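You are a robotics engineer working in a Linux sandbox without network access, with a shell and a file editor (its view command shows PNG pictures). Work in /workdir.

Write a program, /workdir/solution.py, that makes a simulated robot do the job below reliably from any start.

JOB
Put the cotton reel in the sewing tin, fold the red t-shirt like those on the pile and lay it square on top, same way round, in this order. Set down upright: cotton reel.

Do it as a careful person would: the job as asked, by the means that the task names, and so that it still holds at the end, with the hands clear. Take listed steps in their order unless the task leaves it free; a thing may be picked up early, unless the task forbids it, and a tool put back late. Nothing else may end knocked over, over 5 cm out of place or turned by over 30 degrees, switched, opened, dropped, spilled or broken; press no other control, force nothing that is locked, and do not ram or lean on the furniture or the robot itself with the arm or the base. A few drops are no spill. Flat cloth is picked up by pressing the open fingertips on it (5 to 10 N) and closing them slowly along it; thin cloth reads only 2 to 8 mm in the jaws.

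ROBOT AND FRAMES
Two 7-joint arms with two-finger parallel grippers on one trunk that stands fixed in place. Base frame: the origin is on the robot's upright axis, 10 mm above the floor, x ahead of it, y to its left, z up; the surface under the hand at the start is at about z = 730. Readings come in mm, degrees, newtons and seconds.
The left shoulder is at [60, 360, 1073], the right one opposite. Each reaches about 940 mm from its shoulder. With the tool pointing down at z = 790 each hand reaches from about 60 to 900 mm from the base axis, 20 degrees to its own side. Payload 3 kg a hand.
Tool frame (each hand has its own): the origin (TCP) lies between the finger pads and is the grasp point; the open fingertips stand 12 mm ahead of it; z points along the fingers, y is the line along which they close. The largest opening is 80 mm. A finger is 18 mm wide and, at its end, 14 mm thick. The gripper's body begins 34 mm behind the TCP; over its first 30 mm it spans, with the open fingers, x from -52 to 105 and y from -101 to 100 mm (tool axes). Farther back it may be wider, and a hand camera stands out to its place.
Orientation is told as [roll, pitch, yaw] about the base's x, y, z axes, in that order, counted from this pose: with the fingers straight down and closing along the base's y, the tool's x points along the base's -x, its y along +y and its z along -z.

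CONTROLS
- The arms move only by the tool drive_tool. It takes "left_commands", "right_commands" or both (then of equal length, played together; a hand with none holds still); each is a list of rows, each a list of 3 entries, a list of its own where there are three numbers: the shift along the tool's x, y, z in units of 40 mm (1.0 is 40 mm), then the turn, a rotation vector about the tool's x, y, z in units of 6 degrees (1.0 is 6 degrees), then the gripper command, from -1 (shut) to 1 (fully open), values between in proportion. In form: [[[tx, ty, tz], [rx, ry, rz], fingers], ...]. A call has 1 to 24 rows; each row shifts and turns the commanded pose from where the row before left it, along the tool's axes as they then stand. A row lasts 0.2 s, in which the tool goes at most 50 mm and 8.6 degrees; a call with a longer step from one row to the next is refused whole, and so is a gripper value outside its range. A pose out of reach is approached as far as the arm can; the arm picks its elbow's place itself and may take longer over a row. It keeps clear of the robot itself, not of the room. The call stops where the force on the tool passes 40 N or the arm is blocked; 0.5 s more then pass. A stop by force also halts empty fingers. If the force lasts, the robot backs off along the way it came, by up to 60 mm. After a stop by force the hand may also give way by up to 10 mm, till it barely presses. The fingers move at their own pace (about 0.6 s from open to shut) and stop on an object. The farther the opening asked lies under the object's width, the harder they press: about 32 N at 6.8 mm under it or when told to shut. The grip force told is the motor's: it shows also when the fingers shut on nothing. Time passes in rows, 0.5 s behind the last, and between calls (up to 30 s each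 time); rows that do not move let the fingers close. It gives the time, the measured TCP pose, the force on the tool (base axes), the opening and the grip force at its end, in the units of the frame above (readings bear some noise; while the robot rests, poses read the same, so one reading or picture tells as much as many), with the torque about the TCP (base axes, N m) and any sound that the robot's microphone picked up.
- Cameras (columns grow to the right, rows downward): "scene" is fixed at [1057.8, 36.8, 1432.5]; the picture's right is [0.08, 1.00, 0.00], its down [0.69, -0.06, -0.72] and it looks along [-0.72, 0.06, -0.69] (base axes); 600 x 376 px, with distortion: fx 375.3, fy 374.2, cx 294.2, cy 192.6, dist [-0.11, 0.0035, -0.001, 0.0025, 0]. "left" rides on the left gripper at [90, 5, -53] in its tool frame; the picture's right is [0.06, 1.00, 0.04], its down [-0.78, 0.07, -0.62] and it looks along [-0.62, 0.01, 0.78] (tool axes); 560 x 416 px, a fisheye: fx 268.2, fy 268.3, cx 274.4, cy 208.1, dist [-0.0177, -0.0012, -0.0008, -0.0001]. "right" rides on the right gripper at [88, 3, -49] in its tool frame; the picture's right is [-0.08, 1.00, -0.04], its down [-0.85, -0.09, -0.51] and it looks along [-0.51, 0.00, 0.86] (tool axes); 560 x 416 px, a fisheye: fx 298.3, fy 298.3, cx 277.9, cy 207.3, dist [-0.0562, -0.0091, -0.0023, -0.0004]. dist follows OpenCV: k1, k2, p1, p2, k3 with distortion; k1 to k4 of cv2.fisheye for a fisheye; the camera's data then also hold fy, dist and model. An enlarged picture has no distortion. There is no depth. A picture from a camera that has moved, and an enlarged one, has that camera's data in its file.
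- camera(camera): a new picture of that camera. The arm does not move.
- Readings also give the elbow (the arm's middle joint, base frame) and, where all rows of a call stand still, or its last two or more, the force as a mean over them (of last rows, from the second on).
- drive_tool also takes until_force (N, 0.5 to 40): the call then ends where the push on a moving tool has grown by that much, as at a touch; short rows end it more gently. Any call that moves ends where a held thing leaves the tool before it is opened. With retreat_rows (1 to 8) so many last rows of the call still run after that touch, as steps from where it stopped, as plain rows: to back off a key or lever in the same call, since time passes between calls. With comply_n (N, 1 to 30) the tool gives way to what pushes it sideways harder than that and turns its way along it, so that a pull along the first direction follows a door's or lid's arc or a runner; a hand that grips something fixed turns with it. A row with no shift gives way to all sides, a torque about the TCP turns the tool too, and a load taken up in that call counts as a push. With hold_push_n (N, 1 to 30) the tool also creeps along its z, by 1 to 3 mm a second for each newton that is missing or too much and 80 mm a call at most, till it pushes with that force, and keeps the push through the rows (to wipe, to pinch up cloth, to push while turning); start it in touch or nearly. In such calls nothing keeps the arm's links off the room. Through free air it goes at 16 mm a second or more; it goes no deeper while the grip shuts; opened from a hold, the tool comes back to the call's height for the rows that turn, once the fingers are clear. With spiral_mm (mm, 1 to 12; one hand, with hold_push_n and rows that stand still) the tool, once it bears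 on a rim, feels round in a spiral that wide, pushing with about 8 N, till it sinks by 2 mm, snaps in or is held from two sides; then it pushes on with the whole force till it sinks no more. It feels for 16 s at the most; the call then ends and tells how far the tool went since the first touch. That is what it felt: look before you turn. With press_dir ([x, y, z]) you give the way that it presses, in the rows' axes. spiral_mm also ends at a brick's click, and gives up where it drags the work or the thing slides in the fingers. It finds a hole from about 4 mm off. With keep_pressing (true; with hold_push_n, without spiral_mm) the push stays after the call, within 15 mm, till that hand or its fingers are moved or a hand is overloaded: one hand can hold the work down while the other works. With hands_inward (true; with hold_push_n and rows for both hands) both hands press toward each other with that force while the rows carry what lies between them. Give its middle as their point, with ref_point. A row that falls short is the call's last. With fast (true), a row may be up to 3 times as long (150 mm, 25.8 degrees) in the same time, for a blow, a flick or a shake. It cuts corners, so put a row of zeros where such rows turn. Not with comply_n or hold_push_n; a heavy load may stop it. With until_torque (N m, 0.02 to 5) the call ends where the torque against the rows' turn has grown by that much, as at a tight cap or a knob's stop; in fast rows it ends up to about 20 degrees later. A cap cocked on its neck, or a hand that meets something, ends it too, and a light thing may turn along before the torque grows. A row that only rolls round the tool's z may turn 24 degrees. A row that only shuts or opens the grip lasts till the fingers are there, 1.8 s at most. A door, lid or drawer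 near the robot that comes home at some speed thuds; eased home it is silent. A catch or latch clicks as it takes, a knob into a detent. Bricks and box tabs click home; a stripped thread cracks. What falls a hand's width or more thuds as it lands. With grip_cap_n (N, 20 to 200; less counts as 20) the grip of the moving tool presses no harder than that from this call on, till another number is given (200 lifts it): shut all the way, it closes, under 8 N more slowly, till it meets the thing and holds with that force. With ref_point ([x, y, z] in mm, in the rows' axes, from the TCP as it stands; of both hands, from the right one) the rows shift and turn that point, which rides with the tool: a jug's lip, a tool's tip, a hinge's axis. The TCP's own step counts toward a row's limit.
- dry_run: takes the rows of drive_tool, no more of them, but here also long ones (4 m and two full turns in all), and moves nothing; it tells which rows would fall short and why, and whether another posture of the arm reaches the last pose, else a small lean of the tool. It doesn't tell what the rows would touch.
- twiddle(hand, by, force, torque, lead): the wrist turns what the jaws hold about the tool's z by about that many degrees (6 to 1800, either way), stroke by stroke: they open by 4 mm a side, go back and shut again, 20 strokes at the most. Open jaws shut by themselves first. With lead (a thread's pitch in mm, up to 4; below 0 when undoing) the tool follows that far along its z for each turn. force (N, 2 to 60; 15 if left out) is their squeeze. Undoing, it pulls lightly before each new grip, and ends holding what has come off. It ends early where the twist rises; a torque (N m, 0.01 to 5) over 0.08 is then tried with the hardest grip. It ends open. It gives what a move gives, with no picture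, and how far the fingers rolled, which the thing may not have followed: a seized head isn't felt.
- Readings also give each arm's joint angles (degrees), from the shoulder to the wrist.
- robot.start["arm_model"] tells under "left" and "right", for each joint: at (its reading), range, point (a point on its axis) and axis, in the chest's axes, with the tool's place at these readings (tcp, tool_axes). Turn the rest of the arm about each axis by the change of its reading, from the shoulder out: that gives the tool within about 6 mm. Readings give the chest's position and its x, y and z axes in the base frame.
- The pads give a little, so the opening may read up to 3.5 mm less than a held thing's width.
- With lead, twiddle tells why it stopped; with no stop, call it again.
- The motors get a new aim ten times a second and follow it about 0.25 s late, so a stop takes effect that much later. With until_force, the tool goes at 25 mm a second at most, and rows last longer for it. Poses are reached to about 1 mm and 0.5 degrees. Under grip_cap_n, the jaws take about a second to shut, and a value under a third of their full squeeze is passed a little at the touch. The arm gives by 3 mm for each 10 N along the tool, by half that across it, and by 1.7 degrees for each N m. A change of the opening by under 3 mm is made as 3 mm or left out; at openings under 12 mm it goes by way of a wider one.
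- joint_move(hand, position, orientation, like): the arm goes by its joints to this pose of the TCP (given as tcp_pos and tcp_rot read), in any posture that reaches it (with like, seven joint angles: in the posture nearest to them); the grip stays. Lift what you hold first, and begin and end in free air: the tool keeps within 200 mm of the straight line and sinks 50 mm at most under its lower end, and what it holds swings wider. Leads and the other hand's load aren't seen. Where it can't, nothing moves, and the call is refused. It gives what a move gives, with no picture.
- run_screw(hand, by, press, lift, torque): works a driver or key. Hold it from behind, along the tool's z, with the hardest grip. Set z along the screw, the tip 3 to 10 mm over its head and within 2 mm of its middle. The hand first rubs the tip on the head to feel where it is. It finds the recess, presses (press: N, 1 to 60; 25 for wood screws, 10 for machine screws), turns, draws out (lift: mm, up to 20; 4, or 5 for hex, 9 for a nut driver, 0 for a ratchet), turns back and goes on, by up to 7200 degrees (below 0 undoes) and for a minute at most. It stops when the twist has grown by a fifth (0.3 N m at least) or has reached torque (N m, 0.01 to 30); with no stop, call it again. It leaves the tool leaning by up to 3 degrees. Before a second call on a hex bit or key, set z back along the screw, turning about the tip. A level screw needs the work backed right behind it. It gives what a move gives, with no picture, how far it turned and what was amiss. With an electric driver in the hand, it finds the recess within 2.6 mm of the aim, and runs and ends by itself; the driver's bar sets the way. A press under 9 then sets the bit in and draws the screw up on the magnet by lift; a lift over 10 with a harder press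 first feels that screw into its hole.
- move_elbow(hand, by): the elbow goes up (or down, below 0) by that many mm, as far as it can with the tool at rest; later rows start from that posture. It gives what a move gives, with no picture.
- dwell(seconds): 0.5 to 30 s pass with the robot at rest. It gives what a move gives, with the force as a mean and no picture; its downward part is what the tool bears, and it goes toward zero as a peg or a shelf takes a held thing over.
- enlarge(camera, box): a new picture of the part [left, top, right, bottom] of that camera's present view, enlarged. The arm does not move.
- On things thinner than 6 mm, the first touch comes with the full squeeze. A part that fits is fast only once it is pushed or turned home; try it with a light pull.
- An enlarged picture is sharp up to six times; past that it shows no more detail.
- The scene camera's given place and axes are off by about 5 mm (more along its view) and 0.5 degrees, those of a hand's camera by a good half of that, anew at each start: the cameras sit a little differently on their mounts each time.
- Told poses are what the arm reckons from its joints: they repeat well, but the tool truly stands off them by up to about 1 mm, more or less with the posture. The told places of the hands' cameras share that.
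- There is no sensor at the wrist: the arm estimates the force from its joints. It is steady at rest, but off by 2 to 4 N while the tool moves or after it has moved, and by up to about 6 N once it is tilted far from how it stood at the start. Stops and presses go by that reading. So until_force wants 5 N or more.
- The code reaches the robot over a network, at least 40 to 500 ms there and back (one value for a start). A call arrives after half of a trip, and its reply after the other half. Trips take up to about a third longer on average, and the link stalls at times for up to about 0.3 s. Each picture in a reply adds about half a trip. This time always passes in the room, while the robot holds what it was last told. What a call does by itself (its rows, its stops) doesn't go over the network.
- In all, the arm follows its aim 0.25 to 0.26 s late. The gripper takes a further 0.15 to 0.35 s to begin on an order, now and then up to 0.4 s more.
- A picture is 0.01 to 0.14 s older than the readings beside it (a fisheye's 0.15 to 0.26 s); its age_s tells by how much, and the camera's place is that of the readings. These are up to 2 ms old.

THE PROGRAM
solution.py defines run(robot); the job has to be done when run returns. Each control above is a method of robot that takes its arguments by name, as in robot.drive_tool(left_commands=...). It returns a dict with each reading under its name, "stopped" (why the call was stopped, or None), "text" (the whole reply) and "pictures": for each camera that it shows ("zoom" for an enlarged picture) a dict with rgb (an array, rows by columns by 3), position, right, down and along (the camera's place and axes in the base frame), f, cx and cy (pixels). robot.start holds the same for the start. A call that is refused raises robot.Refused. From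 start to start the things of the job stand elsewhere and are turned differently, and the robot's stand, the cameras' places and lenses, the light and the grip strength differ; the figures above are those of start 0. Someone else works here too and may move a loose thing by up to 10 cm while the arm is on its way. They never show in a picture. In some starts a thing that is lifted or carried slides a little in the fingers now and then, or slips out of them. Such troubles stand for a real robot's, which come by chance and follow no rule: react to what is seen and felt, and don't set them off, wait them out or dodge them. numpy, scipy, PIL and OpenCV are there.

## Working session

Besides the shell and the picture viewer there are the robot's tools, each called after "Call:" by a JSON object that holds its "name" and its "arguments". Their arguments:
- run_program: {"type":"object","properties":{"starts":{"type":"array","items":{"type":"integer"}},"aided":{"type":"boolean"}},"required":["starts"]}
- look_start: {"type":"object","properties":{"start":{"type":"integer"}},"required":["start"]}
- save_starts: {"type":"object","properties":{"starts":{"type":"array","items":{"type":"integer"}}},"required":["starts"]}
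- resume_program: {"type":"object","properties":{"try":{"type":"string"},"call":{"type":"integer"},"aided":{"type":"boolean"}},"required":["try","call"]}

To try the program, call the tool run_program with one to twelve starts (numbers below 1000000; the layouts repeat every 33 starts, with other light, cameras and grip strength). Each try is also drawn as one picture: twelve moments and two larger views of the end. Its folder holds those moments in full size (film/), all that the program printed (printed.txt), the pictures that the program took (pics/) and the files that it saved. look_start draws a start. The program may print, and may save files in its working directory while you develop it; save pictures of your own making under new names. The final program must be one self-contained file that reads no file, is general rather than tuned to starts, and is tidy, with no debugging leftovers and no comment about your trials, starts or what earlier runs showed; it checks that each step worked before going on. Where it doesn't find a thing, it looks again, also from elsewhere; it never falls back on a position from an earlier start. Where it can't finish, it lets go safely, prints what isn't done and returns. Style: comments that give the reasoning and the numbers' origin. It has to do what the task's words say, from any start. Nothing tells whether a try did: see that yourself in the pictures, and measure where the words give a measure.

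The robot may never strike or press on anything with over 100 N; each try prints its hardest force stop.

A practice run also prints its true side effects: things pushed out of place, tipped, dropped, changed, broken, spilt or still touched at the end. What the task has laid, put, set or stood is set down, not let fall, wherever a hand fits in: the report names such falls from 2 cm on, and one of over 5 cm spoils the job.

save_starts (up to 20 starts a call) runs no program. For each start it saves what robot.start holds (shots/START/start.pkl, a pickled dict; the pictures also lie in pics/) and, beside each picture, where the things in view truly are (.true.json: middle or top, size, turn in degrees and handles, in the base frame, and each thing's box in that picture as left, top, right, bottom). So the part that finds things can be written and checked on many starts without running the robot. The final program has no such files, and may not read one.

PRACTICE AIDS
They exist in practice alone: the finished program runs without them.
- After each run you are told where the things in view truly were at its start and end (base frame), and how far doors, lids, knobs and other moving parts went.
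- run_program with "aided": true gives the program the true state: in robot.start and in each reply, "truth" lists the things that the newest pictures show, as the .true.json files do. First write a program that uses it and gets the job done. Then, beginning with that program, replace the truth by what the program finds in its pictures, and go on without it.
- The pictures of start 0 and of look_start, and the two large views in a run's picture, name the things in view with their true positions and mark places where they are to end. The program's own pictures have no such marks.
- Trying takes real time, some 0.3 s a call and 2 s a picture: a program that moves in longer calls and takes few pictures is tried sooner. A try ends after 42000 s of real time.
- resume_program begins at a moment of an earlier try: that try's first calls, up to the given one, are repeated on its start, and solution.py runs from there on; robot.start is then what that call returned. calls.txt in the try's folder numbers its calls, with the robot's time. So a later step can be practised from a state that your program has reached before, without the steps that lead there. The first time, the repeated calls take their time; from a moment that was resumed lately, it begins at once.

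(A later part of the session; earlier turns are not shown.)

View /tmp/a.png

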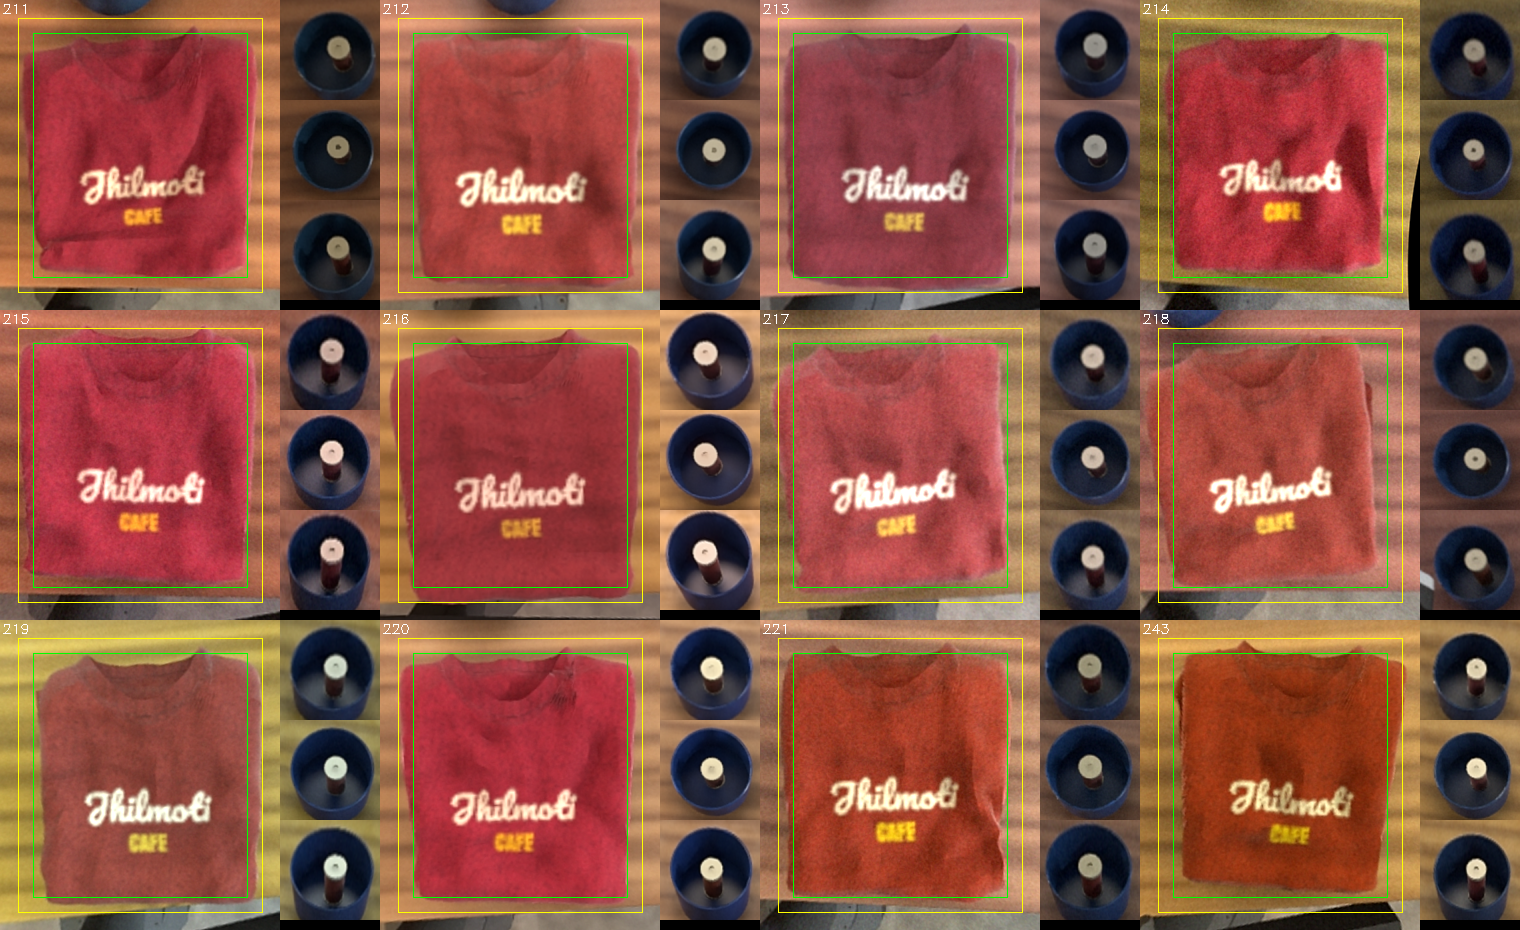

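```bash
cd /workdir && wc -l src/*.py && cat src/c_job.py
```

```text
  293 src/a_base.py
  269 src/b_vision.py
  765 src/c_job.py
 1327 total
# ---------------------------------------------------------------- the job

PILE_HEIGHT = 60    # three shirts; the true one is triangulated too
FOLD_ROOM = 13      # a side fold is round, and so ends about that far inside its line
TAPER = 27          # deeper flaps at the hem stay shut while the packet hangs, and hidden under the chest
SPLAY = 14          # hands side by side lean apart, as their wrists need more room than the shirt is wide
DIP = 24            # so far can a hand near the table tip toward its camera's side
# Views from over these places cover what the right hand can reach.
PLACES = (450, -100), (700, -150), (650, -400), (420, -350), (450, 120)
# How much cloth a pinch gathers. More layers need more, or the lowest stays behind.
CUFF_BITE, CORNER_BITE, HEM_BITE, CREASE_BITE = 18, 26, 30, 26


@dataclass(frozen=True)
class Pinch:
    """A grip on the edge that faces `out`, `inset` from its corner toward `aside` (with no inset,
    anywhere on that edge). One finger stands `bite` inside the edge. The other sweeps in from
    beside the cloth, so that it also takes the lowest layer."""
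    corner: np.ndarray
    out: np.ndarray
    aside: np.ndarray
    inset: float
    bite: float
    yaw: float
    tilt: float = 3.0       # lowers the outer fingertip by the cloth's thickness, onto the table
    paired: bool = False    # the other hand takes the same edge

    def fitted(self, cloth):
        if self.inset:
            return replace(self, corner=find_corner(cloth, self.corner, self.out, self.aside))
        return replace(self, corner=self.corner + self.out * find_edge(cloth, self.corner, self.out))

    def pose(self, hand):
        opening = self.bite + 16
        point = self.corner - self.inset * self.aside + (opening / 2 - self.bite) * self.out
        upright = Pose(point + (TIP + self.tilt) * UP, self.yaw, opening, -self.tilt * self.out)
        # A lean along the edge leaves both fingertips down. It keeps the wrists apart, or adds reach.
        if self.paired:
            return upright.but(lean=upright.lean - SPLAY * self.aside)
        outward = self.aside * np.sign(self.aside @ (point - shoulder(hand)))
        leaning = [upright.but(lean=upright.lean + lean * outward) for lean in range(0, 15, 2)]
        return next((pose for pose in leaning if stretch(hand, pose) < LONGEST - 20), leaning[-1])


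def ducked(pose):
    """The right hand under the left arm. It leans so that its top, 300 over the fingers,
    keeps to x = 330, where that arm's elbow arches highest."""
    return pose.but(lean=np.array([np.clip(np.degrees((pose.point[0] - 330) / 300), -15, 22), pose.lean[1], 0]))


def astride(reel, lean):
    """Jaws across the thread of a lying reel, fingertips past its axis."""
    return Pose(reel.at(0, 0, REEL_RADIUS + 5), reel.heading, 60, lean * reel.ahead)


def poses_of(pinches):
    return {hand: pinch.pose(hand) for hand, pinch in pinches.items()}


class Job:
    def __init__(self, robot):
        self.hands = Hands(robot)
        self.table = TABLE_GUESS
        self.near_edge = None   # the table reaches at least this near to the robot
        self.tin = self.pile = None
        self.shirt = None       # frame at the middle of the hem
        self.scale = 1.0
        self.packet = None      # the folded shirt, still face down, with its crease ahead
        self.repeating = False  # the present step has been begun anew

    # -- getting about

    def travel(self, hand, pose):
        """Up, across and down: a few cm over the pile, the tallest thing there, and no
        higher, to pass under the other arm. A hand rises and sinks on its own side."""
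        route = [self.hands.pose[hand], pose]
        if np.linalg.norm((pose.point - route[0].point)[:2]) > 40:
            rises = [max(0, self.table + 105 - end.point[2]) for end in route]
            route = [end.moved(rise * (UP + direction(90 * SIDE[hand]))) for end, rise in zip(route, rises)]
            # A leaning hand's camera hangs lower.
            route = [way.but(lean=np.zeros(3)) if way.point[2] < self.table + 170 and way.axes()[2, 0] < 0 else way
                     for way in route]
        route = [route[0].toward(route[1], share) for share in np.linspace(0, 1, 4)] + [pose]
        self.hands.go(hand, *[within_reach(hand, way) for way in route])

    def park(self, hand):
        """Out of the other arm's way and of its camera's."""
        side = SIDE[hand]
        self.travel(hand, Pose(np.array([600, 470 * side, self.table + 150]), -90 * side))
        self.hands.untwist(hand)

    def look(self, hand, point, height, radius):
        self.travel(hand, viewing_pose(point, height, -90 * SIDE[hand]))
        self.hands.untwist(hand)
        return self.glance(hand, point, radius)

    def glance(self, hand, point, radius):
        return View(self.hands.picture(hand), point, radius, max(1.0, radius / 250))

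    def cloth(self, view):
        """The shirt in a view: the largest red patch that is not the pile."""
        if self.pile:
            rim = self.pile_rim()
            view.seen &= ~view.covered_by(np.concatenate([rim, rim + (self.table - rim[0, 2]) * UP]))
        blobs = red_patches(view, 1500)
        if not blobs:
            raise Trouble("the t-shirt is not to be seen")
        return blobs[0]

    def survey(self, point, height):
        """The cloth from above, with the left hand's camera."""
        rise = self.table + 280 - self.hands.pose["left"].point[2]
        if rise > 0:
            self.hands.shift(["left"], rise * UP)   # lets the right hand out from under that arm
        self.park("right")
        view = self.look("left", at_height(point, self.table + 4), height, 0.85 * height)
        return view, self.cloth(view)

    def pile_rim(self):
        """The lower shirts of a pile stand out from the top one by up to 15."""
        return Box(self.pile.origin, self.pile.heading, self.pile.length + 30, self.pile.width + 30).rim()

    def obstacles(self):
        """Points along the upper edges of the pile and the tin."""
        return np.concatenate([self.pile_rim(), circle(at_height(self.tin.middle, self.table + 60),
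                                                       self.tin.diameter / 2 + 4)])

    def clear(self, pose, shifts):
        """For each shift of a pose near the table: are the gripper's body and its camera clear?"""
        x, y, z = np.moveaxis((self.obstacles() - (pose.point + shifts)[:, None]) @ pose.axes(), -1, 0)
        body = (np.abs(x) < 52) & (np.abs(y) < 108)
        camera = (x > 0) & (x < 130) & (np.abs(y) < 45)
        return ~((body | camera) & (z < -28)).any(axis=1)

    def workable(self, hand, pose, shifts):
        reach = stretch(hand, pose, shifts)
        # Nearer to the other shoulder than this, the wrist meets that arm.
        apart = np.linalg.norm((pose.point + shifts - shoulder(hand) * (1, -1, 1))[:, :2], axis=1) > 240
        return (reach > SHORTEST) & (reach < LONGEST - 6) & apart & self.clear(pose, shifts)

    def least_shift(self, poses, pushing, cloth, aim=0.0, back=340, room=None):
        """No slide if all poses are workable. Else the one nearest to `aim` that makes them so, leaves
        `room` between the cloth and the other things and goes at most `back` toward the table's edge."""
        hull, obstacles = cv2.convexHull(cloth[:, :2].astype(np.float32)), self.obstacles()

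        def gap(shift):
            return -max(cv2.pointPolygonTest(hull, point[:2] - shift[:2], True) for point in obstacles)

        none = np.zeros(3)
        room = room or min(gap(none), 20)
        if gap(none) >= room and all(self.workable(hand, pose, none[None]) for hand, pose in poses.items()):
            return none
        grid = Frame(none, 0).at(*np.mgrid[-340:161:10, -380:201:10])
        shifts = grid.reshape(-1, 3)
        fine = np.all([self.workable(hand, pose, shifts) for hand, pose in poses.items()]
                      + [self.clear(pose, shifts) for pose in pushing.values()], axis=0)
        # The cloth follows only roughly, so the slide aims well inside what would do.
        shifts = grid[(ndimage.distance_transform_edt(fine.reshape(grid.shape[:2])) > 1.5) & (grid[..., 0] >= -back)]
        x, y, _ = (shifts - aim).T
        for shift in shifts[np.argsort(np.hypot(2 * x, y))]:
            if gap(shift) >= room:
                return shift
        raise Trouble("there is no room to work on the t-shirt")

    # -- finding the things

    def find_shirt(self):
        """Looks from above where the left hand starts, then from other places."""
        start = self.hands.robot.start["left_tcp_pos"]
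        for x, y in [(560, start[1] - 60), (680, 200), (500, 420), (500, 80)]:
            view = self.look("left", np.array([x, y, self.table + 3]), 560, 560)
            for blob in red_patches(view, 15000)[:1]:
                guesses = [Frame(view.middle(blob) - 250 * direction(heading), heading)
                           for heading in range(-180, 180, 45)]
                fits = [fit_outline(view, blob, shirt_outline(1), guess, True) for guess in guesses]
                frame, self.scale, share = max(fits, key=lambda fit: fit[2])
                if share > 0.6:
                    self.shirt = Frame(at_height(frame.origin, self.table), wrap(frame.heading))
                    return
        raise Trouble("no spread t-shirt was found")

    def search(self, find, name, height, likely):
        """Looks for a thing with the right hand's camera, first where it is likely to be."""
        for place in [likely, *PLACES]:
            found = find(self.look("right", at_height(place, self.table + height), 430, 420))
            if found:
                return found
        raise Trouble(f"the {name} was not found")

    def pile_in(self, view):
        """A red patch of a folded shirt's size, well beside the loose one or where it was seen before."""
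        for blob in red_patches(view, 25000):
            middle = view.middle(blob)
            placed = np.linalg.norm((middle - self.pile.origin)[:2]) < 130 if self.pile \
                else abs(self.shirt.local(middle)[1]) > 300
            if placed and view.area(blob) < 90000:
                return fit_folded(view, blob, self.shirt.heading)
        return None

    def flange_in(self, view):
        view.seen &= ~view.covered_by(self.pile.rim())      # its print is pale too
        return find_flange(view)

    def top_of_pile(self, likely):
        """The rectangle of the uppermost shirt, at the height of its print. From straight
        above it hides the lower ones; its outline lies half its thickness, 10, under its top."""
        rough = self.search(self.pile_in, "pile", PILE_HEIGHT, likely)
        pictures = [self.look("right", rough.at(a, 0), 320, 10).picture for a in (140, 0)]
        top = match_height(pictures, rough.at(-15, 0), 80, self.table + np.arange(10.0, 130.0))
        box = self.pile_in(View(pictures[1], at_height(rough.origin, top - 10), 260, 1.0))
        if not box:
            raise Trouble("the pile was not found again")
        return Box(box.at(0, 0, 10), box.heading, box.length, box.width)

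    def feel_table(self):
        """Between the sleeve and the hem's corner there is bare table."""
        above = Pose(self.shirt.at(170, 215, 100), self.shirt.heading - 90)
        self.hands.go("left", above, above.moved(-50 * UP))
        if not self.hands.touch_down("left", 70):
            raise Trouble("the table was not felt")
        self.table = self.hands.pose["left"].point[2] - TIP
        self.hands.go("left", above)

    def take_stock(self):
        self.park("right")
        self.find_shirt()
        self.persist(self.feel_table)
        self.find_shirt()
        self.near_edge = self.shirt.at(*shirt_outline(self.scale).T)[:, 0].min()
        self.park("left")
        self.pile = self.top_of_pile(self.shirt.at(80, -460))
        self.tin = self.search(find_tin, "sewing tin", REEL_HEIGHT, self.pile.at(280, 40))

    # -- the reel

    def stow_reel(self):
        """Looks, takes the step that is due and looks again, till the reel stands upright in the tin."""
        likely, handled, upright = self.shirt.at(40, -240), False, False
        yaw = self.pile.heading + 90    # jaws along the pile's side keep the gripper's long body off it
        for _ in range(16):             # standing it up after a fall takes up to four steps
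            reel = self.find_reel(likely, handled)
            try:
                if isinstance(reel, Frame):
                    upright = self.right_reel(reel)
                elif upright and self.in_tin(reel.middle):
                    return
                else:
                    likely = reel.middle
                    top, holed = self.sight_reel(likely, yaw)
                    upright = upright or holed
                    if top is None or (upright and self.in_tin(top)):
                        continue
                    (self.carry_reel if upright else self.tip_reel)(Pose(top - 10 * UP, yaw))
            except Trouble:
                upright = False
                if self.hands.holds("right"):
                    self.hands.touch_down("right", 100)
            likely, handled = self.hands.pose["right"].point, True
            self.hands.grip(["right"], max(self.hands.width("right"), 2 * REEL_RADIUS) + 20)
            self.hands.shift(["right"], 90 * UP, step=25)
        raise Trouble("the cotton reel could not be stood in the tin")

    def in_tin(self, point):
        return np.linalg.norm((point - self.tin.middle)[:2]) < self.tin.diameter / 2 - 5

    def find_reel(self, likely, handled):
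        """Its upper flange if it stands, a frame along its axis if it lies."""
        with suppress(Trouble):
            return (handled and self.see_lying_reel(likely)) or self.search(self.flange_in, "reel", REEL_HEIGHT, likely)
        for place in [likely, *PLACES]:
            reel = self.see_lying_reel(place)
            if reel:
                return reel
        raise Trouble("the cotton reel was not found")

    def see_lying_reel(self, likely):
        """Two looks, the second from straight above; None where no reel lies."""
        for _ in range(2):
            view = self.look("right", at_height(likely, self.table + 1.5 * REEL_RADIUS), 260, 180)
            reel = None if self.flange_in(view) else find_lying_reel(view)
            if not reel:
                return None
            likely = reel.origin
        return Frame(at_height(likely, self.table), reel.heading)

    def sight_reel(self, top, yaw):
        """The reel's upper end, where the lines of sight from two heights over it cross (None if they
        don't, as when it has been moved), and whether the hole shows in it."""
        lines = []
        for height in (130, 50):
            self.travel("right", Pose(top + height * UP, yaw))
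            view = self.glance("right", top, 170)
< truncated lines 298-513 >
...ne(view, blob, outline, guess) for guess in guesses), key=lambda fit: fit[2])
        if share < 0.4:
            raise Trouble("the t-shirt has lost its shape")
        self.shirt = frame
        return view.points[blob]

    def both_ends(self, toward):
        """Where to press on a shirt with folded sides. Cloth can be pulled but not pushed, so the
        left hand is near the side that leads; the right one has to stay off the pile."""
        shirt = self.shirt
        return {"right": ducked(Pose(shirt.at(55, 20 + 30 * toward, TIP + 4), shirt.heading + 180, 20)),
                "left": Pose(shirt.at(345, 55 * toward, TIP + 6), shirt.heading - 160, 20)}

    def side_pinches(self, side):
        """Left hand at the cuff, right hand at the hem's corner, cameras away from the robot."""
        shirt = self.shirt
        low, top, hem = (shirt.at(a * self.scale, side * c * self.scale) for a, c in (CUFF_LOW, CUFF_TOP, HEM_CORNER))
        cuff = heading_of(top - low)
        return {"left": Pinch(top, direction(cuff + 90 * side), direction(cuff), 20, CUFF_BITE, cuff - 180),
                "right": Pinch(hem, side * shirt.left, -shirt.ahead, 18, CORNER_BITE, shirt.heading + 180)}

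    def bring_side_in_reach(self, side, open_sides):
        for attempt in range(5):
            cloth = self.see_shirt(open_sides)
            pinches, shirt = self.side_pinches(side), self.shirt
            if side > 0:
                # The strip that is left should end up between the arms.
                pushing, aim = self.both_ends(-1), min(0, 150 - shirt.at(NECK, 0)[1]) * direction(90)
            else:
                pushing, aim = {"left": Pose(shirt.at(260, 150 - 7 * attempt, TIP + 3), shirt.heading - 70, 50)}, 0.0
            shift = self.least_shift(poses_of(pinches), pushing, cloth, aim,
                                     pinches["right"].corner[0] - self.near_edge + 15)
            if not shift.any():
                return pinches, cloth
            self.slide_shirt(pushing, shift)
        raise Trouble("the t-shirt could not be slid into reach")

    def stroke_out(self, hand, pinch, lacking):
        """A corner that is turned over lies as far inside the outline as it lacks outside. Shut
        fingertips, 7 over the table and so just over the flat cloth, push it back out."""
        outward = lacking / np.linalg.norm(lacking)
        end = within_reach(hand, Pose(pinch.corner + (TIP + 7) * UP, pinch.yaw, 0))
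        end = end.moved(np.sin(np.radians(np.linalg.norm(end.lean))) * 10 * UP)     # a leaning tip's edge hangs lower
        begin = end.moved(-2 * lacking - 30 * outward)
        self.travel(hand, begin.moved(45 * UP))
        self.hands.go(hand, begin, end, step=12)
        self.hands.shift([hand], 55 * UP)

    def spread_side(self, side, open_sides):
        """Brings a side into reach and its corners flat; returns the pinches for it."""
        for attempt in range(3):
            pinches, cloth = self.bring_side_in_reach(side, open_sides)
            lacks = {hand: at_height(pinch.corner - cloth[np.linalg.norm(cloth - pinch.corner, axis=1).argmin()], 0)
                     for hand, pinch in pinches.items()}
            turned = [hand for hand in SIDE if np.linalg.norm(lacks[hand]) > 40]     # a slide warps it by up to 30
            if not turned or attempt == 2:
                break
            self.stroke_out(turned[0], pinches[turned[0]], lacks[turned[0]])
        if "left" in turned:
            # A sleeve that is tucked under ends up inside the fold anyway: it is taken as it lies.
            shirt = self.shirt
            pinches["left"] = Pinch(shirt.at(360 * self.scale, side * 230), side * shirt.left, shirt.ahead, 0,
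                                    CORNER_BITE, shirt.heading - 180)
        return {hand: pinch.fitted(cloth) for hand, pinch in pinches.items()}

    def fold_arc(self, hand, side):
        """Takes a pinched edge over to its mirror image in the fold line. The arc lies midway between a half
        circle, which would drag the shirt, and a triangle, which would let the flap sag, with 15 % of slack."""
        pose = self.hands.pose[hand]
        a, c = self.shirt.local(pose.point)
        # At the cuffs both lines are set a calibrated 4 to the right, which centres the collar.
        line = side * (self.pile.width / 2 + FOLD_ROOM) - (side * TAPER if hand == "right" else 4)
        twist = 2 * wrap(self.shirt.heading - pose.yaw, 180)
        arc = []
        for share in np.linspace(0, 1, 15)[1:]:
            across = (np.cos(np.pi * share) + 1 - 2 * share) / 2
            rise = 0.85 * (np.sin(np.pi * share) + 1 - abs(1 - 2 * share)) / 2
            point = self.shirt.at(a, line + (c - line) * across, TIP + 3 + abs(c - line) * rise + 14 * share)
            lean = (1 - share) * pose.lean + 25 * share * side * self.shirt.left
            arc.append(Pose(point, pose.yaw + twist * share, 0, lean))
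        return [within_reach(hand, ducked(way) if hand == "right" else way) for way in arc]

    def fold_side(self, side, still_open):
        pinches = self.spread_side(side, [side] + still_open)
        # The right hand goes first: the left forearm then bars its way.
        self.pinch({"right": pinches["right"]})
        self.hands.go("right", within_reach("right", ducked(self.hands.pose["right"].moved(6 * UP))))
        self.pinch({"left": pinches["left"]})
        self.carry({hand: self.fold_arc(hand, side) for hand in SIDE}, step=42)
        self.let_go(-side * self.shirt.left)
        cloth = self.see_shirt(still_open)
        if np.percentile(side * self.shirt.local(cloth)[1], 99.5) > self.pile.width / 2 + 35:
            raise Trouble("a side of the t-shirt did not stay folded")

    # -- the half fold

    def end_pinches(self, box, end, bite, tilt):
        """Hands side by side, cameras outward, at the corners of a box's far (1) or near (-1) end."""
        return {hand: Pinch(at_height(box.at(end * box.length / 2, side * (box.width / 2 - 10)), self.table),
                            end * box.ahead, side * box.left, 17, bite, box.heading - 90 * side, tilt, True)
                for hand, side in SIDE.items()}

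    def see_strip(self):
        view, blob = self.survey(self.shirt.at(250, 0), 450)
        strip = fit_box(view, blob, self.shirt.heading)
        self.shirt = Frame(at_height(strip.at(-strip.length / 2, 0), self.table), strip.heading)
        return strip, view.points[blob]

    def bring_hem_in_reach(self):
        for _ in range(5):
            strip, cloth = self.see_strip()
            pinches = {hand: pinch.fitted(cloth) for hand, pinch in self.end_pinches(strip, -1, HEM_BITE, 5).items()}
            shift = self.least_shift(poses_of(pinches), {}, cloth, back=0)
            if not shift.any():
                return pinches
            self.slide_shirt(self.both_ends(np.sign(shift @ strip.left)), shift)
        raise Trouble("the t-shirt could not be slid into reach")

    def fold_in_half(self):
        self.pinch(self.bring_hem_in_reach())
        held = self.between_hands(self.shirt.heading)
        # The strip is first drawn nearer, till the right hand reaches its neck upright.
        length, back = NECK * self.scale - HEM_BITE, 0
        while stretch("right", Pose(held.at(length - back - 25, -95, 45), 90)) > LONGEST \
                and held.at(-back, 0)[0] > max(200, self.near_edge - 170):
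            back += 10
        self.carry(self.abreast(held, [(0, 35, 0), (-back, 45, 0)], wider=6))
        self.hands.mark()
        held = Frame(held.at(-back, 0), held.heading)
        # A half circle about the crease to be; from its top the neck is in view.
        self.carry(self.abreast(held, [(40, 110, 0), (120, 170, 0), (220, 200, 0)]))
        view = self.glance("left", held.at(length - 40, 0, 3), 220)
        a, c = held.local(view.points[self.cloth(view)])
        collar = np.percentile(a[np.abs(c) < 80], 99.8)
        # Seen aslant, the thickness of the far side puts the chest's middle 4 too far right.
        held = Frame(held.origin, held.heading + heading_of((collar - 85, c[np.abs(a - collar + 85) < 45].mean() + 4)))
        landing = collar - HEM_BITE - 4     # the hem ends just short of the collar's tips
        self.carry(self.abreast(held, [(landing - 120, 170, 0), (landing - 50, 110, -5), (landing - 16, 62, -10),
                                       (landing, 38, -15)]))
        self.let_go(held.ahead)
        self.packet = Frame(held.at(landing - 95, 0), held.heading + 180)

    def see_packet(self):
        """The packet is longer than wide, which tells its heading within a quarter turn either way."""
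        view, blob = self.survey(self.packet.origin, 380)
        box = fit_box(view, blob, self.packet.heading)
        if box.width > box.length:
            box = fit_box(view, blob, self.packet.heading + wrap(box.heading + 90 - self.packet.heading, 180))
        self.packet = Box(at_height(box.origin, self.table), wrap(box.heading), box.length, box.width)
        if box.length > self.pile.length + 60 or box.width > self.pile.width + 45:
            raise Trouble("the t-shirt did not stay folded")
        return view.points[blob]

    def fold(self):
        if abs(self.shirt.heading) > 45 or abs(self.pile.heading) > 45:
            raise Trouble("the collars do not point away from the robot")
        self.persist(self.fold_side, -1, [1])
        self.persist(self.fold_side, 1, [])
        self.persist(self.fold_in_half)
        self.see_packet()

    # -- onto the pile

    def turn_packet(self):
        """Turns the crease away from the robot and into reach; returns the pinches for it."""
        lag, cloth = 5, self.see_packet()
        for _ in range(7):
            packet = self.packet
            # In quarter turns, so that a look tells how far it followed. The hands make up for the last 15.
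            whole = wrap(self.pile.heading - packet.heading)
            turn = np.clip(whole, -100, 100) if abs(whole) > 15 else 0.0
            goal = Box(packet.origin, wrap(packet.heading + (whole if turn else 0)), packet.length, packet.width)
            pinches = self.end_pinches(goal, 1, CREASE_BITE, 9)
            if turn:
                shift = self.least_shift(poses_of(pinches), {},
                                         circle(packet.origin, np.hypot(packet.length, packet.width) / 2), room=25)
            else:
                pinches = {hand: pinch.fitted(cloth) for hand, pinch in pinches.items()}
                shift = self.least_shift(poses_of(pinches), {}, cloth)
                if not shift.any():
                    return pinches
            twist = np.clip(turn + lag * np.sign(turn), -105, 105)    # the cloth stays behind as it last did
            self.slide({"left": Pose(packet.at(0, 0, TIP + 10), -80 - twist / 2)}, 1.1 * shift, twist)
            self.packet = Frame(packet.origin + shift, packet.heading + 0.6 * twist)
            cloth = self.see_packet()
            lag = np.clip(abs(twist) - abs(wrap(self.packet.heading - packet.heading)), 0, 30)
        raise Trouble("the folded t-shirt could not be turned")

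    def lift_packet(self):
        """Peels the packet up from its crease, over its open end, till it hangs free. Then takes it
        over the pile's far edge; returns the lane along which it is to be laid down."""
        self.pinch(self.turn_packet())
        self.carry(self.abreast(self.between_hands(self.packet.heading),
                                [(-10, 70, 0), (-55, 170, 0), (-130, 250, 0), (-150, 335, 0)], wider=6))
        # The lane ends a bite inside the pile's near edge. It is turned against the packet's skew,
        # and by a calibrated 2.3 degrees more, by which the cloth settles clockwise of it.
        lane = Frame(self.pile.at(CREASE_BITE + 3 - self.pile.length / 2, 0),
                     self.pile.heading + 2.3 - np.clip(self.hanging_skew(), -5, 5))
        self.carry(self.abreast(lane, [(self.run_up() - 125, 275, 0), (self.run_up(), 275, 0)]))
        return lane

    def run_up(self):
        """How far up the lane the collar touches down: its tips stand 12 beyond the shoulders."""
        return self.pile.length + 12 - CREASE_BITE

    def hanging_skew(self):
        """By how many degrees the packet hangs to the left, as it does from unequal pinches.
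        Each hand's camera looks down along one of its sides, to a corner 215 below the fingers."""
        held, corners = self.between_hands(self.packet.heading), []
        for hand, side in SIDE.items():
            view = self.glance(hand, at_height(held.at(0, 100 * side), self.hands.pose[hand].point[2] - 215), 110)
            try:
                corners.append(side * np.percentile(side * held.local(view.points[self.cloth(view)])[1], 99.5))
            except Trouble:
                return 0.0      # seen so aslant, sheen can hide the cloth
        return heading_of((215, np.mean(corners)))

    def lay_on_pile(self):
        """The collar comes down on the far edge. The hands then swing round it to the near one,
        at a little less than the packet's length, so that it is neither dragged nor buckled."""
        self.park("left")
        self.pile = self.top_of_pile(self.pile.origin)
        lane, far = self.persist(self.lift_packet), self.run_up()
        self.hands.move(self.abreast(lane, [(far, 205, 0), (far - 50, 190, -2.5), (far - 120, 140, -5),
                                            (42, 85, -10), (16, 55, -10), (0, 42, -10)]), step=22)
        self.let_go(-self.pile.ahead)
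        self.hands.shift(SIDE, 40 * UP)
        self.park("left")
        self.check_pile()

    def check_pile(self):
        pile, top = self.pile, self.top_of_pile(self.pile.origin)
        self.park("right")
        a, c = pile.local(top.rim())
        off = np.abs([a.max() - pile.length / 2, a.min() + pile.length / 2,
                      c.max() - pile.width / 2, c.min() + pile.width / 2]).max()
        if top.origin[2] < pile.origin[2] + 5 or abs(wrap(top.heading - pile.heading)) > 45:
            raise Trouble("the t-shirt does not lie on the pile like the others")
        if off > 25:    # the task's tolerance
            raise Trouble(f"the t-shirt lies {off:.0f} mm off an edge of the pile")


def run(robot):
    job = Job(robot)
    steps = [(job.take_stock, "find the things"), (job.stow_reel, "put the cotton reel in the sewing tin"),
             (job.fold, "fold the t-shirt"), (job.lay_on_pile, "lay it square on the pile")]
    try:
        while steps:
            steps[0][0]()
            steps.pop(0)
    except (Trouble, robot.Refused) as trouble:
        print(f"Not done: {'; '.join(what for _, what in steps)}. Reason: {trouble}.")
        try:
            job.set_down()
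        except (Trouble, robot.Refused) as further:
            print(f"The hands could not be cleared: {further}.")
    else:
        print("Done: the reel stands in the tin and the folded t-shirt lies on the pile.")
```

```bash
cd /workdir && cat src/a_base.py && ls dev runs* 2>/dev/null | head -100
```

```text
"""Put the cotton reel in the sewing tin, then fold the t-shirt and lay it on the pile.

The shirt lies face down with its hem toward the robot. Both hands fold its two sides in
and its hem up to the neck. The packet is turned half round on the table, lifted by the
corners of its crease and draped onto the pile, which turns it over: chest up, collar
away from the robot. Where a grip is out of reach or too near the tin or the pile, the
cloth is first slid along the table under the fingertips.

Lengths are in mm, angles in degrees, forces in N, all in the base frame.
"""
import re
from contextlib import suppress
from dataclasses import dataclass, field, replace

import cv2
import numpy as np
from scipy import ndimage
from scipy.optimize import least_squares
from scipy.spatial.transform import Rotation

SIDE = {"left": 1, "right": -1}
UP = np.array([0.0, 0.0, 1.0])

# From the robot's description.
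TABLE_GUESS = 740       # the work top, give or take 10; it is then found by touch
TIP = 12                # fingertips ahead of the TCP
WIDE = 80               # largest opening
CAMERA_AT = (89, 4, -51)  # about where a hand's camera sits in the tool frame
PRESS = 7               # middle of the 5 to 10 N that pinching cloth takes
EMPTY = 1.2             # cloth reads 2 to 8 in the jaws
MAX_ROWS = 24


class Trouble(Exception):
    """A step could not be done."""


# ---------------------------------------------------------------- geometry

def direction(heading):
    return np.array([np.cos(np.radians(heading)), np.sin(np.radians(heading)), 0.0])


def heading_of(vector):
    return float(np.degrees(np.arctan2(vector[1], vector[0])))


def wrap(angle, period=360):
    return (angle + period / 2) % period - period / 2


def at_height(point, z):
    return np.array([point[0], point[1], z], float)


def circle(middle, radius):
    return middle + radius * np.array([direction(angle) for angle in range(0, 360, 12)])


def along_polyline(corners, spacing):
    """Points about `spacing` apart on the lines between the corners."""
    corners = np.asarray(corners, float)
    return np.concatenate([np.linspace(a, b, max(1, round(np.linalg.norm(b - a) / spacing)), endpoint=False)
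                           for a, b in zip(corners, corners[1:])])


class Frame:
    """Level axes: `a` runs ahead (on a shirt, toward the collar), `c` to the left of it."""

    def __init__(self, origin, heading):
        self.origin, self.heading = np.asarray(origin, float), heading
        self.ahead, self.left = direction(heading), direction(heading + 90)

    def at(self, a, c, z=0.0):
        return self.origin + np.multiply.outer(a, self.ahead) + np.multiply.outer(c, self.left) + z * UP

    def local(self, points):
        offset = points - self.origin
        return offset @ self.ahead, offset @ self.left


class Box(Frame):
    """A rectangle about the frame's origin."""

    def __init__(self, origin, heading, length, width):
        super().__init__(origin, heading)
        self.length, self.width = length, width

    def rim(self):
        corners = np.array([(1, 1), (1, -1), (-1, -1), (-1, 1), (1, 1)]) * (self.length / 2, self.width / 2)
        return self.at(*along_polyline(corners, 15).T)


@dataclass(frozen=True)
class Pose:
    """A hand: turned by `yaw` while pointing down, then tipped so that the fingers point
    toward the level vector `lean` by as many degrees as that is long."""
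    point: np.ndarray
    yaw: float
    opening: float = WIDE
    lean: np.ndarray = field(default_factory=lambda: np.zeros(3))

    def axes(self):
        turn = Rotation.from_rotvec(np.cross(self.lean, UP), degrees=True) \
            * Rotation.from_euler("z", self.yaw, degrees=True)
        return turn.as_matrix() @ np.diag([-1.0, 1.0, -1.0])

    def but(self, **changes):
        return replace(self, **changes)

    def moved(self, shift):
        return self.but(point=self.point + shift)

    def toward(self, other, share):
        return Pose(*(mine + share * (theirs - mine) for mine, theirs in zip(vars(self).values(),
                                                                             vars(other).values())))


def shoulder(hand):
    return np.array([60.0, 360.0 * SIDE[hand], 1073.0])


def stretch(hand, pose, shift=0.0):
    """Distance from shoulder to wrist. In the arm model the wrist lies 207 behind the
    TCP and 88 off the tool's axis; the elbow's range lets it be 200 to 710 away."""
    axis = pose.axes()[:, 2]
    offset = pose.point + shift - 207 * axis - shoulder(hand)
    return np.hypot(np.linalg.norm(np.cross(offset, axis), axis=-1) - 88, offset @ axis)


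LONGEST, SHORTEST = 700, 235    # the elbow's range, less a margin


def wrist_bend(hand, pose):
    """Angle between the forearm and the plumb line, elbow up. In the arm model the elbow is
    327 from the shoulder and 393 from the wrist, and 12 degrees off the forearm's axis."""
    reach = stretch(hand, pose)
    rise = (pose.point - 207 * pose.axes()[:, 2] - shoulder(hand))[2]
    at_wrist = np.arccos((393 ** 2 + reach ** 2 - 327 ** 2) / (2 * 393 * reach))
    return 78 + np.degrees(np.arcsin(np.clip(rise / reach, -1, 1)) - at_wrist)


def within_reach(hand, pose, along=None):
    """The pose, leaned outward or inward (or only `along` a direction) as far as the arm needs
    to get there. The wrist is kept bent: once straight, it may flip over and meet its stops."""
    outward = direction(heading_of(pose.point - shoulder(hand)))
    step = 1.5 * (outward if along is None else along)
    for _ in range(30):
        reach = stretch(hand, pose)
        if reach > LONGEST:
            pose = pose.but(lean=pose.lean + step)
        elif reach < SHORTEST or wrist_bend(hand, pose) - pose.lean @ outward < 8:
            pose = pose.but(lean=pose.lean - step)
        else:
            break
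    return pose


def viewing_pose(point, height, yaw):
    """Puts the hand's camera `height` over the point. With 23 degrees of lean, the part
    of the picture that the fingers leave free (about 60 degrees) is centred on it."""
    pose = Pose(point + height * UP, yaw, lean=-23 * direction(yaw))
    return pose.moved(-pose.axes() @ CAMERA_AT)


# ---------------------------------------------------------------- motion

class Hands:
    """Moves the hands through poses, and keeps the latest readings."""

    def __init__(self, robot):
        self.robot, self.reading = robot, robot.start
        self.pose = {hand: self._measured(hand, self.width(hand)) for hand in SIDE}
        self.mark()

    def width(self, hand):
        return self.reading[hand + "_gripper_width"]

    def squeeze(self, hand):
        return self.reading[hand + "_grasp_force"]

    def holds(self, hand):
        return self.pose[hand].opening == 0 and self.width(hand) > EMPTY

    def _measured(self, hand, opening):
        point = np.array(self.reading[hand + "_tcp_pos"], float)
        turn = Rotation.from_euler("xyz", self.reading[hand + "_tcp_rot"], degrees=True)
        fingers = turn.apply(-UP)
        lean = np.degrees(np.arccos(min(1.0, -fingers[2]))) * direction(heading_of(fingers))
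        yaw = (Rotation.from_rotvec(np.cross(UP, lean), degrees=True) * turn).as_rotvec(degrees=True)[2]
        # Count the yaw from the middle of the last joint's range, so that no turn passes its stop.
        middle = heading_of(point - shoulder(hand)) - 45 * SIDE[hand]
        return Pose(point, middle + wrap(yaw - middle), opening, lean)

    def picture(self, hand):
        self.reading = self.robot.dwell(seconds=0.5)    # the arm lags, and so does the picture
        picture = self.robot.camera(camera=hand)["pictures"][hand]
        return dict(picture, hand=hand, pose=self._measured(hand, self.width(hand)))

    def _rows(self, hand, path):
        rows, last = [], self._measured(hand, 0)
        for pose in path:
            axes = last.axes()
            turn = Rotation.from_matrix(axes.T @ pose.axes()).as_rotvec(degrees=True)
            rows.append([((pose.point - last.point) @ axes / 40).tolist(), (turn / 6).tolist(),
                         float(np.clip(2 * pose.opening / WIDE - 1, -1, 1))])
            last = pose
        return rows

    def play(self, paths, carrying=False, insist=True, **options):
        """One row for each pose. Returns whether `until_force` ended it at a touch."""
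        while any(paths.values()):
            part = {hand: path[:MAX_ROWS] for hand, path in paths.items()}
            commands = {hand + "_commands": self._rows(hand, path) for hand, path in part.items()}
            self.reading = self.robot.drive_tool(**commands, **options)
            stopped = self.reading["stopped"] or ""
            row = re.search(r"row (\d+)", stopped)
            done = int(row.group(1)) if row else MAX_ROWS
            aims = {hand: path[:done][-1] for hand, path in part.items()}
            self.pose.update({hand: self._measured(hand, aim.opening) for hand, aim in aims.items()})
            short = "out of reach" in self.reading["text"] and any(
                np.linalg.norm(self.pose[hand].point - aim.point) > 6 for hand, aim in aims.items())
            for hand, path in part.items():
                self.trail[hand] += path[:done]
            # Cloth that only shifts between the fingers is also told as having left them.
            lost = "left the tool" in stopped
            if carrying and not all(self.holds(hand) for hand in part):
                raise Trouble("it slipped out of the fingers")
            if "as much as was asked" in stopped or ("until_force" in options and "force" in stopped):
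                return True
            if stopped and not lost:
                raise Trouble("the arm was " + stopped)
            if short and not insist:
                raise Trouble("a pose was out of reach")
            if short or lost:
                self.move({hand: [aim] for hand, aim in aims.items()}, carrying=carrying, insist=False, **options)
            paths = {hand: path[done:] for hand, path in paths.items()}
        return False

    def move(self, routes, step=42, turn=7.5, **options):
        """Both hands pass their lists of poses together, `step` mm a row at most."""
        last, paths = dict(self.pose), {hand: [] for hand in routes}
        for poses in zip(*routes.values()):
            aims = dict(zip(routes, poses))
            count = int(np.ceil(max(
                max(1, np.linalg.norm(aim.point - last[hand].point) / step,
                    np.hypot(1.1 * (aim.yaw - last[hand].yaw), 1.1 * np.linalg.norm(aim.lean - last[hand].lean)) / turn)
                for hand, aim in aims.items())))
            for hand, aim in aims.items():
                paths[hand] += [last[hand].toward(aim, (row + 1) / count).but(opening=aim.opening)
                                for row in range(count)]
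            last = aims
        return self.play(paths, **options)

    def go(self, hand, *poses, **options):
        return self.move({hand: poses}, **options)

    def shift(self, hands, *shifts, **options):
        self.move({hand: [within_reach(hand, self.pose[hand].moved(shift)) for shift in shifts] for hand in hands},
                  **options)

    def mark(self):
        self.trail = {hand: [pose] for hand, pose in self.pose.items()}

    def retrace(self):
        """Both hands go back the way they came since the mark."""
        self.move({hand: trail[::-1] for hand, trail in self.trail.items()})

    def untwist(self, hand):
        """The elbow drifts sideways as the hand goes to and fro; this brings it back up."""
        joints = self.reading[hand + "_joint angles"]
        if max(abs(joints[2]), abs(joints[4])) > 20:
            heading = heading_of(self.pose[hand].point - shoulder(hand)) * -SIDE[hand]
            self.reading = self.robot.joint_move(
                hand=hand, position=self.reading[hand + "_tcp_pos"], orientation=self.reading[hand + "_tcp_rot"],
                like=[heading, 20, 0, 125, 0, 35, heading + self.pose[hand].yaw * SIDE[hand]])

    def grip(self, hands, opening):
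        """A call of one row that stands still lasts till the fingers are there."""
        self.play({hand: [self._measured(hand, opening)] for hand in hands})

    def touch_down(self, hand, depth, **options):
        """Creeps down till a push takes it no lower; False if nothing bears it within `depth`.
        The push is light, yet well over the 6 N by which the force reading may be off."""
        lowest = self.pose[hand].point[2] - depth
        while self.pose[hand].point[2] > lowest:
            pose = self.pose[hand]
            self.play({hand: [pose] * 8}, hold_push_n=9, press_dir=(-UP @ pose.axes()).tolist(), **options)
            if pose.point[2] - self.pose[hand].point[2] < 1.5:
                return True
        return False


dev:
c_job_v2.py
c_job_v3.py
cand1.py
cand2.py
close.py
col.py
coll.py
e1.py
e10.py
e11.py
e12.py
e13.py
e2.py
e3.py
e4.py
e5.py
e6.py
e7.py
e8.py
e9.py
ed.py
ends.sh
f1.py
feas.py
feas2.py
fin.py
fk.py
hang.py
hem.py
hole.py
hole2.py
last.sh
lib0.py
lint.py
logs.sh
m_air.py
m_all.py
m_d1.py
m_drape.py
m_gap.py
m_k1.py
m_k2.py
m_k3.py
m_reel.py
m_touch.py
m_x.py
mk.sh
mk2.sh
mkair.sh
mkd.sh
mont.py
off.py
old_red.py
ortho.py
plan.py
rows.py
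seg.py
seg2.py
seg3.py
spins.py
starts.py
strips.py
tab.py
vis.py
wrap.py

runs:
002_start1
004_start2
005_start2
005_start20
005_start31
006_start1
006_start2
006_start20
006_start31
006_start34
006_start35
007_start2
008_start2
009_start2
010_start2
011_start2
012_start2
013_start1
013_start2
013_start31
013_start34
013_start35
014_start2
015_start1
016_start0
016_start1
016_start2
016_start33
016_start34
016_start35
017_start11
017_start12
```

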